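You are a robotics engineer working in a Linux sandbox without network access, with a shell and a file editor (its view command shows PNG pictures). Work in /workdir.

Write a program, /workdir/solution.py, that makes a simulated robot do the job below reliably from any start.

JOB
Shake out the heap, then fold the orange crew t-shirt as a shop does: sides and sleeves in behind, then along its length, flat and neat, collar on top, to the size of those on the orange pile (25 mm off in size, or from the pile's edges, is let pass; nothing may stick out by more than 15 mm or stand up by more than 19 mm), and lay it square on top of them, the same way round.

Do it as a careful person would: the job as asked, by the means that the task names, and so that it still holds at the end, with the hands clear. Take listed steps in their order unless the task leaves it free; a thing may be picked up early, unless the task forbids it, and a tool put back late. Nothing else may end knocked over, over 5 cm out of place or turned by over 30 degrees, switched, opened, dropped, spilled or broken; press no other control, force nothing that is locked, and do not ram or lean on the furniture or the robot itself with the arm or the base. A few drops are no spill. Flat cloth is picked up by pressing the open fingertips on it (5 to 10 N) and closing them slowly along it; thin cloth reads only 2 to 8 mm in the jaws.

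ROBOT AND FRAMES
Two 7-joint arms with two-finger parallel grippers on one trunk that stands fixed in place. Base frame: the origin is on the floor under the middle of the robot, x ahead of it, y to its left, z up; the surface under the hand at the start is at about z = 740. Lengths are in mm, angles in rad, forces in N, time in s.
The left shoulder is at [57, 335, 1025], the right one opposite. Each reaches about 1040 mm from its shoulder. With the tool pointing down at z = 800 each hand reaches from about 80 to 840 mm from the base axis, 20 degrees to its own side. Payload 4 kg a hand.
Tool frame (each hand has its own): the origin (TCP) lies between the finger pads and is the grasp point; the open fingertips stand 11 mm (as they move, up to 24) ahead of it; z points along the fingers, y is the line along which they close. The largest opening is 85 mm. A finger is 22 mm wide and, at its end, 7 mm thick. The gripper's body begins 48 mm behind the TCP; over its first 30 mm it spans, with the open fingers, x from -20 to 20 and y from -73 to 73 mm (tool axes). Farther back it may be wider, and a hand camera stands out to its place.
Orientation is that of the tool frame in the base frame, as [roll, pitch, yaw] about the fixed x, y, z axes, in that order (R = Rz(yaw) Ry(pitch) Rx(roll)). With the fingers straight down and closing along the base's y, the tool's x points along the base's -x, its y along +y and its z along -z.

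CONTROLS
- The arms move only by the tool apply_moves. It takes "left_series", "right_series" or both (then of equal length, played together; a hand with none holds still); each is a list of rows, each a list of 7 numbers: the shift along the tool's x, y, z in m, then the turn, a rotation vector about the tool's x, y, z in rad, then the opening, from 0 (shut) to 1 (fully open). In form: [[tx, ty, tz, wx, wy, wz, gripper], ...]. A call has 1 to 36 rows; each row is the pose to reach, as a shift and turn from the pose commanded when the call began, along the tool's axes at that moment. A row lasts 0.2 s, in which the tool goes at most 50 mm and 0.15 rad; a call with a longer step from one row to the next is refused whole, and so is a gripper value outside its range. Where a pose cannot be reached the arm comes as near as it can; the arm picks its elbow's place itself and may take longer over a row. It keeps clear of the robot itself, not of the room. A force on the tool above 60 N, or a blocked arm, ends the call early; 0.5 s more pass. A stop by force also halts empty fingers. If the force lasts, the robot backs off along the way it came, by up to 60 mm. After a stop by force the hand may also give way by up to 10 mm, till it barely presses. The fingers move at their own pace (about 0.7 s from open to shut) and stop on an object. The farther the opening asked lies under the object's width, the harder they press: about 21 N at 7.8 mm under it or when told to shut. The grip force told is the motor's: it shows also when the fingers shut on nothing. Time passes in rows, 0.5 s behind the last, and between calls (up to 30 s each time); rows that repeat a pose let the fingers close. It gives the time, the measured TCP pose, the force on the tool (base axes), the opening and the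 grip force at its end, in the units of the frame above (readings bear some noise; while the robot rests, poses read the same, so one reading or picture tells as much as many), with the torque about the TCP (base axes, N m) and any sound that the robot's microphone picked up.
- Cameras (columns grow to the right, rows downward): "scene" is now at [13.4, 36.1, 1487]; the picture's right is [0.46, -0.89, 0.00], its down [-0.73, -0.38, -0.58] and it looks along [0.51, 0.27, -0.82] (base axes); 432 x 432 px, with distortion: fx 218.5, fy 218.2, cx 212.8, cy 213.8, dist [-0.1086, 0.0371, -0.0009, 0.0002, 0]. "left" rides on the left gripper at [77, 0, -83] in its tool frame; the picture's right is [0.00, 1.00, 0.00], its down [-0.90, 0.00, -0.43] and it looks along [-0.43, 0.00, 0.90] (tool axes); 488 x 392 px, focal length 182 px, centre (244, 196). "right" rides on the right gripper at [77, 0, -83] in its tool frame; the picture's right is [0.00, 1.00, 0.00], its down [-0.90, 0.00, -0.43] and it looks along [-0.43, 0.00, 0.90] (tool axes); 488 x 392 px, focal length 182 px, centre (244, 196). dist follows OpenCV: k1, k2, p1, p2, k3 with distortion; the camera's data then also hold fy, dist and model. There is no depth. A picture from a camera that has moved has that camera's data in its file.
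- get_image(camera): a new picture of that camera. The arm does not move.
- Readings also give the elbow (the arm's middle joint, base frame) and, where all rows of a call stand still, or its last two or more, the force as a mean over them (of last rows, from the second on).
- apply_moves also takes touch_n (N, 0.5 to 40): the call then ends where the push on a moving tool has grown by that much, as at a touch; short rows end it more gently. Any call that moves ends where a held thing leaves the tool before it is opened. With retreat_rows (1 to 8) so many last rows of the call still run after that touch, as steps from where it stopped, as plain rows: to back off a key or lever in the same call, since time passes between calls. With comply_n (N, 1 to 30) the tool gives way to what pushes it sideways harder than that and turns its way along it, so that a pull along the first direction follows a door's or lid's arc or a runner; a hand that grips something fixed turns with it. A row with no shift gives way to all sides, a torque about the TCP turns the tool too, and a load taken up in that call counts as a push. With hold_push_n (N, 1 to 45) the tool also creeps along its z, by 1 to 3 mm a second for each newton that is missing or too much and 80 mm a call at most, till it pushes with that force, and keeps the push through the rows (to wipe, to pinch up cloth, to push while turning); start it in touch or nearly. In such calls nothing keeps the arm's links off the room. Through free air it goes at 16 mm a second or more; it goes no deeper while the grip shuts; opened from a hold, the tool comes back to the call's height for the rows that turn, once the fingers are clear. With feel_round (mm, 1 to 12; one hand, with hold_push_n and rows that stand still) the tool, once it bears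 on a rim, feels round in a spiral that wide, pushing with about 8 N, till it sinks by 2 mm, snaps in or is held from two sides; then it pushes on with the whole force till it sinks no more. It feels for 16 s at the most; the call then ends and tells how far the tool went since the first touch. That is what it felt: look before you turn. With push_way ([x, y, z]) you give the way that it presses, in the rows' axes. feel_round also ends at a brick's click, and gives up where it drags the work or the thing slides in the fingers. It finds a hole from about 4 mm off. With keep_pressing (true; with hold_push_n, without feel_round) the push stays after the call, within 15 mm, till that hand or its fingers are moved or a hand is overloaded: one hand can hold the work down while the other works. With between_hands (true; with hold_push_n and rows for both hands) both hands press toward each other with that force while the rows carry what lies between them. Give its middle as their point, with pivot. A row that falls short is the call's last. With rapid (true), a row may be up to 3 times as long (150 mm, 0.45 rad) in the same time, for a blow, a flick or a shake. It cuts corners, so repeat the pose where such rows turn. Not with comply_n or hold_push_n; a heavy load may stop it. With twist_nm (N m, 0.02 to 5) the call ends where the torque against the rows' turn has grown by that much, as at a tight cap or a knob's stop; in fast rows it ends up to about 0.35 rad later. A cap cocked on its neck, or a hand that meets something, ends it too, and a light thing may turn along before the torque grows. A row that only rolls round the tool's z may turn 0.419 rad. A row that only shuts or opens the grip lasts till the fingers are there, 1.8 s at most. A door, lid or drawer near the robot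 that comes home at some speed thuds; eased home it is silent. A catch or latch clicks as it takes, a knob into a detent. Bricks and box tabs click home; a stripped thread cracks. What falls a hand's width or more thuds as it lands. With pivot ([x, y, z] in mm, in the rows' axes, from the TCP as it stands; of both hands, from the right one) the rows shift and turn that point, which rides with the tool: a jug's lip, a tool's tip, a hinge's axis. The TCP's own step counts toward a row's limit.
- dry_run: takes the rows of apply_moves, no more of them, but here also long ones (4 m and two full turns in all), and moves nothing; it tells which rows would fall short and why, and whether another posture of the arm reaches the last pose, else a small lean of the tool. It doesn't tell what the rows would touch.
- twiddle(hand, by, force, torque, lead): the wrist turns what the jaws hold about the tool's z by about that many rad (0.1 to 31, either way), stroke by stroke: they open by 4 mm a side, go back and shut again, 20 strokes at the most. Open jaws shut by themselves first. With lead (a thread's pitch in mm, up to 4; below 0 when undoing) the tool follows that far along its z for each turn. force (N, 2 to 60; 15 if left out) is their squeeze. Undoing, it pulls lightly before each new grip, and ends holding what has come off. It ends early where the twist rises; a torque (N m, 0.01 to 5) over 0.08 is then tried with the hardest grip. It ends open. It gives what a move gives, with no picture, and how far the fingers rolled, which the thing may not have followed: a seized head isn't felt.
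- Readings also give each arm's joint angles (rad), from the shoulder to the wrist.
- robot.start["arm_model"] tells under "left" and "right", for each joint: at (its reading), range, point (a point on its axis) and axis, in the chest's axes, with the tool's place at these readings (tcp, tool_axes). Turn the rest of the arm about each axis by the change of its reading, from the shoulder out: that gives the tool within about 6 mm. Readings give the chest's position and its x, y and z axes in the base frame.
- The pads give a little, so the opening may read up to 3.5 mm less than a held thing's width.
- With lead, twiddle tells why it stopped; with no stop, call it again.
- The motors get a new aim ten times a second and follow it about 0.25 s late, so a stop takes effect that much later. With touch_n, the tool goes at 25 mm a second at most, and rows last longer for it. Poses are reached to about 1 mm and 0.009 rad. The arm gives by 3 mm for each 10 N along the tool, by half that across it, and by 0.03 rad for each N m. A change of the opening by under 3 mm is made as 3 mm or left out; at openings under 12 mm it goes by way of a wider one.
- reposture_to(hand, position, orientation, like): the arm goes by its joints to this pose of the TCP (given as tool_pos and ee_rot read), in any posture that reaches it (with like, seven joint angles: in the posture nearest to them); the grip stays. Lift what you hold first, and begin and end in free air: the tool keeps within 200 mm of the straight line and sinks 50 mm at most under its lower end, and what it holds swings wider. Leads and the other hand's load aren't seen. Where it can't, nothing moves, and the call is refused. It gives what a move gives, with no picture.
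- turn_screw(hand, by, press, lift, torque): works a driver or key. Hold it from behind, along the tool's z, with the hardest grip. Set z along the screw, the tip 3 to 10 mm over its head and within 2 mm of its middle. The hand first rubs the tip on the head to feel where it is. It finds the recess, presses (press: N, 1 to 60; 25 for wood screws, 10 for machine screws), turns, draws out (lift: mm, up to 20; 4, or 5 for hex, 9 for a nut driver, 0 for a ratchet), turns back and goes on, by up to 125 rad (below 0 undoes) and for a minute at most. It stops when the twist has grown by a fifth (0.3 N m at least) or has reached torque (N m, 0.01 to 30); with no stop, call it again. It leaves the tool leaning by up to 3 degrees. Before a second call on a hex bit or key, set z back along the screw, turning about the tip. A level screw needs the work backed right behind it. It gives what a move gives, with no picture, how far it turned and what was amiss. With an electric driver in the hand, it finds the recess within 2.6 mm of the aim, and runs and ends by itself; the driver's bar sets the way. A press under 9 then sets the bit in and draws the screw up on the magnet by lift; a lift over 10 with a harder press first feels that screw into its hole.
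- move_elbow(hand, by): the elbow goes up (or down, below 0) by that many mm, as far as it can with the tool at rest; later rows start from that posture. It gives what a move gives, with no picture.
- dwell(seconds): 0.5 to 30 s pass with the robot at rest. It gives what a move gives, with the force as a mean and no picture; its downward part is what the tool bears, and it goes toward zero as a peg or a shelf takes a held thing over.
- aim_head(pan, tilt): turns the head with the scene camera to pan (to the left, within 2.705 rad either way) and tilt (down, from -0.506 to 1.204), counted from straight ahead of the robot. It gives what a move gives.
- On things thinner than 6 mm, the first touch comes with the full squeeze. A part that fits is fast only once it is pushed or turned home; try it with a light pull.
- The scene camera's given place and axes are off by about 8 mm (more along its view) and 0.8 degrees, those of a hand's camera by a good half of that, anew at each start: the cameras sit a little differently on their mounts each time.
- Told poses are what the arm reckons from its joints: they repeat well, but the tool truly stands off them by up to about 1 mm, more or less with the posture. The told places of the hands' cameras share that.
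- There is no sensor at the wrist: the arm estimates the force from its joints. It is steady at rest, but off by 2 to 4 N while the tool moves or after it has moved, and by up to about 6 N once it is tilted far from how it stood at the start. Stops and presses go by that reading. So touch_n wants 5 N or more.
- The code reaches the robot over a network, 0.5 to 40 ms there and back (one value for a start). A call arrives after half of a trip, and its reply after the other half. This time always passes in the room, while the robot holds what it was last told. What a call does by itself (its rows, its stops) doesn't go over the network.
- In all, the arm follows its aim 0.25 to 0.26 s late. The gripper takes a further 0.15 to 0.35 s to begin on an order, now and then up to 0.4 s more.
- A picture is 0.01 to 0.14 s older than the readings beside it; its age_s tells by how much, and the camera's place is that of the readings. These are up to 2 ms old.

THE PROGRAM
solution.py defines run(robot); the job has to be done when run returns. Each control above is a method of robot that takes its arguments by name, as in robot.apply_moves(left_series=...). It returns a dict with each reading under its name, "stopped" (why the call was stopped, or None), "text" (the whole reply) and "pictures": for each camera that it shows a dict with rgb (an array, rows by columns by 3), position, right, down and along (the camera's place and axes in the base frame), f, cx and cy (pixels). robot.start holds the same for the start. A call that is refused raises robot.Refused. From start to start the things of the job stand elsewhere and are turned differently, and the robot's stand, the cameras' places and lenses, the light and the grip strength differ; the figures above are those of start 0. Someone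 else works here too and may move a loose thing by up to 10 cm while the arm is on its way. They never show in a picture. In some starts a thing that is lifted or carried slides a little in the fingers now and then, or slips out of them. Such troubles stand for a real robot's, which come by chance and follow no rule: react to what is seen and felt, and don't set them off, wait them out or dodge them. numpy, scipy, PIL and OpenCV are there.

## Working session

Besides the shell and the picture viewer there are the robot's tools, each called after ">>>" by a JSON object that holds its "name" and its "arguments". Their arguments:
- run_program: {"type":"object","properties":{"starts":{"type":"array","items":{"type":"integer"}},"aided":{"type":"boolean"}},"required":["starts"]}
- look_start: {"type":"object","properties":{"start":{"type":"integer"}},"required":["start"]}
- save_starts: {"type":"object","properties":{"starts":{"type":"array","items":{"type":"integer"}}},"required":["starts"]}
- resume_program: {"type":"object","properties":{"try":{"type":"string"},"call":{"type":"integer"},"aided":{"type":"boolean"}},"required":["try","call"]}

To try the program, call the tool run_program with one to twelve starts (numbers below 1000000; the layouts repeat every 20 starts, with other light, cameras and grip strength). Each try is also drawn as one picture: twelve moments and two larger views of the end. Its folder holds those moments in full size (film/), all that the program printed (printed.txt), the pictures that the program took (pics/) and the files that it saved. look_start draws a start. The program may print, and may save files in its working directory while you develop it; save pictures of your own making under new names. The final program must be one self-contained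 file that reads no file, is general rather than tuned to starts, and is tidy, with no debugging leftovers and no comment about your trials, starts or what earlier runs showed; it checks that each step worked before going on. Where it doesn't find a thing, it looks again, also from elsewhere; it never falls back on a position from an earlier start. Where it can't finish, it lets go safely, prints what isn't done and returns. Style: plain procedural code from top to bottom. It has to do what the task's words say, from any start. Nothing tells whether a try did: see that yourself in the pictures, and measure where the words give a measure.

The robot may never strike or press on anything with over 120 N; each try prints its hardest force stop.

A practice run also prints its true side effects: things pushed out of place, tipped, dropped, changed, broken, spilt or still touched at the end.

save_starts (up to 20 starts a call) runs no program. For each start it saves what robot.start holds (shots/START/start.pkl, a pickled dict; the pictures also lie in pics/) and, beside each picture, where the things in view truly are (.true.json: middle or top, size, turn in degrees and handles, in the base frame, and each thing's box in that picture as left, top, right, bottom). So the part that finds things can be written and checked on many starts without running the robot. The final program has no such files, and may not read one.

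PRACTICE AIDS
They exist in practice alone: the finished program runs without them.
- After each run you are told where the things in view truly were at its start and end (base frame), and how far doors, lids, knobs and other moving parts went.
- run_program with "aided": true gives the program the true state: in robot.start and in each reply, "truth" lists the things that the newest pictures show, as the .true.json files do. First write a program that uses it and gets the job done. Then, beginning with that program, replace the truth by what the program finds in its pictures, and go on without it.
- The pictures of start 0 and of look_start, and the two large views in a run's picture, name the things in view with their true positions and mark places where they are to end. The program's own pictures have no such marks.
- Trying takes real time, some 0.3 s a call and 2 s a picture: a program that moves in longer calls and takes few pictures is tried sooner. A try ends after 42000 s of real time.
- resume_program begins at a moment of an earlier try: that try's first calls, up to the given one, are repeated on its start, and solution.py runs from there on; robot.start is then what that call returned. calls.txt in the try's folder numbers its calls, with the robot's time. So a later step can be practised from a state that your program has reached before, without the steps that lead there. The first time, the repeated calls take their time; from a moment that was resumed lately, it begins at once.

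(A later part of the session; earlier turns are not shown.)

```bash
cd /workdir; cat src/f_fold.py src/g_run.py src/z_dev.py
```

```text
# ---------------------------------------------------------------- folding

FOLD_ALLOWANCE = 9.0  # a fold's roll takes up cloth, so that it ends this far inside its mirror line


def swing_over(targets, arch, top):
    """Carry what the hands hold in a low arch to a target for each, and set it down at a height."""
    starts = {hand: (state[hand]["at"] + tips_ahead(5) * state[hand]["axes"][:, 2])[:2] for hand in targets}
    legs = []
    for phase in np.linspace(0, np.pi, 9)[1:]:
        leg = {}
        for hand, target in targets.items():
            spot = starts[hand] + (target - starts[hand]) * (1 - np.cos(phase)) / 2
            z = TABLE + top + arch * distance(target, starts[hand]) / 2 * np.sin(phase)
            leg[hand] = tips_on(spot, z, table_axes(hand, spot, angle_of(state[hand]["axes"][:, 0])))
        legs.append(leg)
    carry(list(targets), *legs, {}, speed=380.0)


def fold_in(fit, point, line):
    """Fold the cloth at a point of the pattern over a line along the shirt."""
    side = np.sign(point[0])
    pinch({"left": placed(fit, point)}, {"left": fit["angle"] + np.pi / 2}, placed(fit, [0, point[1]]), width=40.0)
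    swing_over({"left": placed(fit, [2 * side * line - point[0], point[1]])}, 0.6, 16)
    let_go(["left"], turned([-side * 15, 0], fit["angle"]))


def fold_sides(shirt, fit):
    """Fold each side onto the back: first its sleeve, then its corner of the hem."""
    line = state["pile"]["size"][1] / 2 + FOLD_ALLOWANCE
    local = unplaced(fit, shirt["outline"])
    for side in (1, -1):
        sleeve = local[(local[:, 1] > 440) & (local[:, 1] < 560)]
        tip = sleeve[np.argmax(side * sleeve[:, 0])]
        fold_in(fit, tip - [side * 15, 0], line)
        peek("sleeve")  # DEV
        hem = local[(local[:, 1] > 15) & (local[:, 1] < 60)]
        fold_in(fit, np.array([side * (np.max(side * hem[:, 0]) - 11), 22]), line)
        peek("corner")  # DEV


def strip_in(shirt, fit):
    """The pattern's frame, set square on the folded shirt, and the outline in it."""
    local = unplaced(fit, shirt["outline"])
    low, high = local[:, 1].min(), local[:, 1].max()
    body = local[(local[:, 1] > low + 40) & (local[:, 1] < high - 70)]
    middle = np.mean([np.polyfit(*body[side * body[:, 0] > 0].T[::-1], 1) for side in (-1, 1)], axis=0)
    frame = {"origin": placed(fit, [middle[1], 0]), "angle": fit["angle"] - middle[0]}
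    return frame, unplaced(frame, shirt["outline"])


def edge_at(local, across, sense):
    """How far up (sense 1) or down (-1) the outline reaches at a place across."""
    return sense * np.max(sense * local[np.abs(local[:, 0] - across) < 12, 1])


def fold_length(shirt, fit):
    """Fold the hem up over the back, so that the packet is as long as those on the pile."""
    frame, local = strip_in(shirt, fit)
    crease = local[:, 1].max() - state["pile"]["size"][0] - FOLD_ALLOWANCE
    across = {hand: SIDE[hand] * VARIANT["hem"] for hand in VARIANT["hands"]}
    points = {hand: np.array([across[hand], edge_at(local, across[hand], -1) + 14]) for hand in across}
    pinch({hand: placed(frame, points[hand]) for hand in points}, {hand: frame["angle"] + np.pi / 2 for hand in points},
          placed(frame, [0, 300]), width=VARIANT["hemw"], layers=4)
    swing_over({hand: placed(frame, [points[hand][0], 2 * crease - points[hand][1]]) for hand in points}, 0.75, 32)
    let_go(list(points), turned([0, 15], frame["angle"]))


def flip_onto_pile(shirt, fit):
    """Lift the packet by its fold, and lay it on the pile with its front up and its collar away."""
    pile = state["pile"]
    frame, local = strip_in(shirt, fit)
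    half = VARIANT["grip"]
    points = {hand: np.array([SIDE[hand] * half, edge_at(local, SIDE[hand] * half, -1) + 16]) for hand in HANDS}
    length = local[:, 1].max() - np.mean([points[hand][1] for hand in HANDS])
    spots = {hand: placed(frame, points[hand]) for hand in HANDS}
    pinch(spots, {hand: frame["angle"] + np.pi * (hand == "left") for hand in HANDS}, placed(frame, [0, 500]), width=60.0, layers=6)
    yaws = {hand: angle_of(state[hand]["axes"][:, 0]) - frame["angle"] + np.pi / 2 for hand in HANDS}

    def holding(middle, z, bearing):
        poses = {}
        for hand in HANDS:
            tips = at_height(middle + SIDE[hand] * half * heading(bearing + np.pi / 2), z)
            axes = in_air(hand, tips, bearing + yaws[hand], 0.25)["axes"]
            poses[hand] = {"at": tips - tips_ahead(5) * axes[:, 2], "axes": axes}
        return poses

    start, bearing = np.mean(list(spots.values()), axis=0), frame["angle"] - np.pi / 2
    clear = pile["top"] + length + 40
    rising = [holding(start - 0.8 * length * (1 - np.cos(phase)) * heading(bearing), TABLE + 25 + length * np.sin(phase), bearing)
              for phase in (0.4, 0.8, 1.2, 1.57)]
    far, near = pile["size"][0] / 2, -pile["size"][0] / 2 + 18
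    carry(HANDS, *rising, holding(start - 0.6 * length * heading(bearing), clear, bearing),
          holding(placed(pile, [far, 0]), clear, pile["angle"]), {"rows": 3}, speed=300.0)
    peek("over pile", True)  # DEV
    course = [(far, length - 5), (far - 70, length - 22), (far - 0.52 * length, 0.6 * length), (near + 70, 100), (near, 22)]
    carry(HANDS, *[holding(placed(pile, [along, 0]), pile["top"] + height, pile["angle"]) for along, height in course], {}, speed=220.0)
    let_go(HANDS, -12 * heading(pile["angle"]))


def z_lay(shirt, fit):
    pile = state["pile"]
    frame, local = strip_in(shirt, fit)
    half = VARIANT["grip"]
    points = {hand: np.array([SIDE[hand] * half, edge_at(local, SIDE[hand] * half, 1) - 26]) for hand in HANDS}
    length = np.mean([points[hand][1] for hand in HANDS]) - np.percentile(local[:, 1], 4)
    beyond = local[:, 1].max() - np.mean([points[hand][1] for hand in HANDS])
    spots = {hand: placed(frame, points[hand]) for hand in HANDS}
    for hand in HANDS:
        spots[hand][0] = max(spots[hand][0], TABLE_EDGE + 12)
    pinch(spots, {hand: frame["angle"] + np.pi / 2 for hand in HANDS}, placed(frame, [0, 500]), width=50.0, layers=4)

    def holding(middle, z, bearing):
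        poses = {}
        for hand in HANDS:
            tips = at_height(middle + SIDE[hand] * half * heading(bearing + np.pi / 2), z)
            axes = in_air(hand, tips, bearing, 0.2)["axes"]
            poses[hand] = {"at": tips - tips_ahead(5) * axes[:, 2], "axes": axes}
        return poses

    start, bearing = np.mean(list(spots.values()), axis=0), frame["angle"] - np.pi / 2
    L = pile["size"][0]
    upper = L - beyond
    lower = length - upper - 25
    hem = -L / 2 + lower + 15
    clear = pile["top"] + length + 30
    carry(HANDS, holding(start + 100 * heading(bearing), 950, bearing), holding(start + 380 * heading(bearing), 1300, bearing), holding(start + 400 * heading(bearing) + [0, -100], clear, bearing),
          holding(placed(pile, [hem, 0]), clear, pile["angle"]), {"rows": 4}, speed=300.0)
    peek("over pile", True)  # DEV
    course = [(hem, length - 5), (hem - 70, length - 22), (-L / 2 - 25, upper + 35), (-L / 2, upper + 10)]
    course += [(-L / 2 + upper * np.sin(t), 25 + 0.9 * upper * np.cos(t)) for t in (0.4, 0.8, 1.2, 1.57)]
    carry(HANDS, *[holding(placed(pile, [along, 0]), pile["top"] + height, pile["angle"]) for along, height in course], {}, speed=220.0)
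    let_go(HANDS, 12 * heading(pile["angle"]))


# ---------------------------------------------------------------- the job

def check_time():
    if state["reply"]["clock"] > TIME_LIMIT:
        raise TimeoutError


def find_pile():
    """Find the pile with the right hand's camera, and look at it again from straight above."""
    spot = np.array([480.0, -230.0])
    for _ in range(2):
        move({"right": camera_over("right", spot, 1270, 0.0)}, {}, speed=650.0)
        found = patches(orange_at([snap("right")], level_grid(TABLE + 32)), GRID, 50000)
        pile = rectangle_of(min(found, key=lambda patch: patch["middle"][1])["outline"])
        spot, last = pile["origin"] - [150, 0], spot
        if distance(spot, last) < 70:
            break
    state["pile"] = {"origin": placed(pile, [6, 0]), "angle": pile["angle"], "size": pile["size"] + [16, 10], "top": TABLE + 39}
    log("pile", state["pile"])  # DEV


def free_hands(keep_one=False):
    """Set down what the hands hold, and open them. A single hand that holds the shirt up may keep it."""
    held = [hand for hand in HANDS if holds(hand) and state[hand]["at"][2] > TABLE + 120]
    if keep_one and len(held) == 1:
        return let_go([OTHER[held[0]]])
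    try:
        if len(held) == 2:
            span = min(hands_apart(), 500)
            move(abreast(np.array([450.0, 330.0]), 1100, span, 0.0), abreast(np.array([700.0, 330.0]), TABLE + 110, span, 0.0))
        elif held:
            hand, other = held[0], OTHER[held[0]]
            move(shifted([other], 60 * UP), {other: in_air(other, at_height(DRAWING[hand][2], 1080)), hand: in_air(hand, [480, 280, 1300])},
                 {hand: in_air(hand, [620, 280, TABLE + 130])})
    except Setback:
        pass
    let_go(HANDS)


def begin(robot):
    state.update(robot=robot, reply=robot.start, tries=0)
    for hand in HANDS:
        state[hand] = {**measured(hand), "open": JAWS}
    repose("right", camera_over("right", (480, -230), 1270, 0.0))
    repose("left", watching()["left"])
    note(robot.aim_head(pan=0.3, tilt=0.6))
    find_pile()


def fold_and_lay(shirt, fit):
    fold_sides(shirt, fit)
    shirt = look()
    profile("strip")  # DEV
    if VARIANT["way"] == "z":
        z_lay(shirt, fit)
    else:
        fold_length(shirt, fit)
        shirt = look()
        profile("packet")  # DEV
        flip_onto_pile(shirt, fit)
    move({"left": camera_over("left", state["pile"]["origin"] + [-100, 330], 1200, -0.9), "right": camera_over("right", state["pile"]["origin"] - [150, 0], 1270, 0.0)}, {})
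    snap("left"), snap("right")
    profile("end")  # DEV


def run(robot):
    begin(robot)
    setbacks = 0
    while True:
        try:
            if setbacks:
                free_hands(keep_one=setbacks % 2 == 1)
            fold_and_lay(*shake_out())
            return
        except Setback as setback:
            log("SETBACK", setback)  # DEV
            setbacks += 1
            if setbacks > 12:
                return
        except TimeoutError:
            print("out of time")
            return


import os, re, time
START = int(re.findall(r"\d+", os.getcwd())[-1])
TIME_LIMIT = float(os.environ.get("TL", 230))
VARIANT = [dict(way="flip", hands=HANDS, hem=115, hemw=50.0, grip=85), dict(way="z", grip=118),
           dict(way="flip", hands=HANDS, hem=80, hemw=50.0, grip=100), dict(way="flip", hands=["left"], hem=0, hemw=85.0, grip=85)][int(os.environ.get("VAR", START % 4))]
LOG = open("log.txt", "w", buffering=1)


def brief(x):
    if isinstance(x, dict):
        return "{" + " ".join("%s=%s" % (k, brief(v)) for k, v in x.items()) + "}"
    if isinstance(x, (np.ndarray, list, tuple)):
        return "[" + ",".join(brief(v) for v in x) + "]"
    return ("%.0f" if abs(x) > 8 else "%.2f") % x if isinstance(x, (float, np.floating)) else str(x)


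def log(*a):
    print("%.1f" % state["reply"]["clock"], *[brief(x) for x in a], file=LOG)


def trace(rows, r):
    import inspect
    who = [f.function for f in inspect.stack()[2:7] if f.function not in ("move", "carry", "<module>")][:2]
    log("  .", "<".join(who), len(next(iter(rows.values()))), *["| %s %s F%s w%.1f lag%.0f q%s" % (h[0], brief(r[h + "_tool_pos"]), np.round(r[h + "_wrist_force"]).astype(int).tolist(), r[h + "_gripper_width"], lag(h, rows[h][-1]), np.round(r[h + "_joint angles"], 1).tolist()) for h in rows], r["stopped"] or "")
    state.setdefault("tape", []).append({h: [(p["at"].tolist(), p["axes"].tolist(), p["open"]) for p in v] for h, v in rows.items()})
    if "/local/" in os.getcwd():
        import json
        json.dump(state["tape"], open("tape.json", "w"))


def trace_truth(camera, r):
    t = r.get("truth") or []
    t = t["things"] if isinstance(t, dict) else t
    log("  pic", camera, *[{k: v for k, v in th.items() if k not in ("name", "box")} for th in t if camera != "right" or state.get("all") if th["name"].startswith("orange") or state.get("all")])


def log_fit(fit, shirt):
    log("FIT", dict(score=fit["score"], origin=fit["origin"], angle=wrapped(fit["angle"]), ink=fit["ink"], face=fit.get("face"), area=shirt["area"] / 1000, neck=share_met(fit, (-85, 85), (600, 700)),
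                    sh=[share_met(fit, (s * 85, s * 200), (600, 700)) for s in (-1, 1)], sl=[share_met(fit, (s * 200, s * 400), (380, 700)) for s in (-1, 1)],
                    side=[share_met(fit, (s * 240, s * 260), (30, 370)) for s in (-1, 1)], hem=[share_met(fit, (s * 150, s * 255), (0, 100)) for s in (-1, 1)]))


def peek(tag, both=False):
    log(tag)
    snap("scene")


def profile(tag):
    log(tag)
    state["all"] = tag == "end"
    snap("scene")


def from_flat(robot):
    begin(robot)
    shirt = look()
    fit = fit_pattern(shirt)
    log_fit(fit, shirt)
    fold_and_lay(shirt, fit)
```

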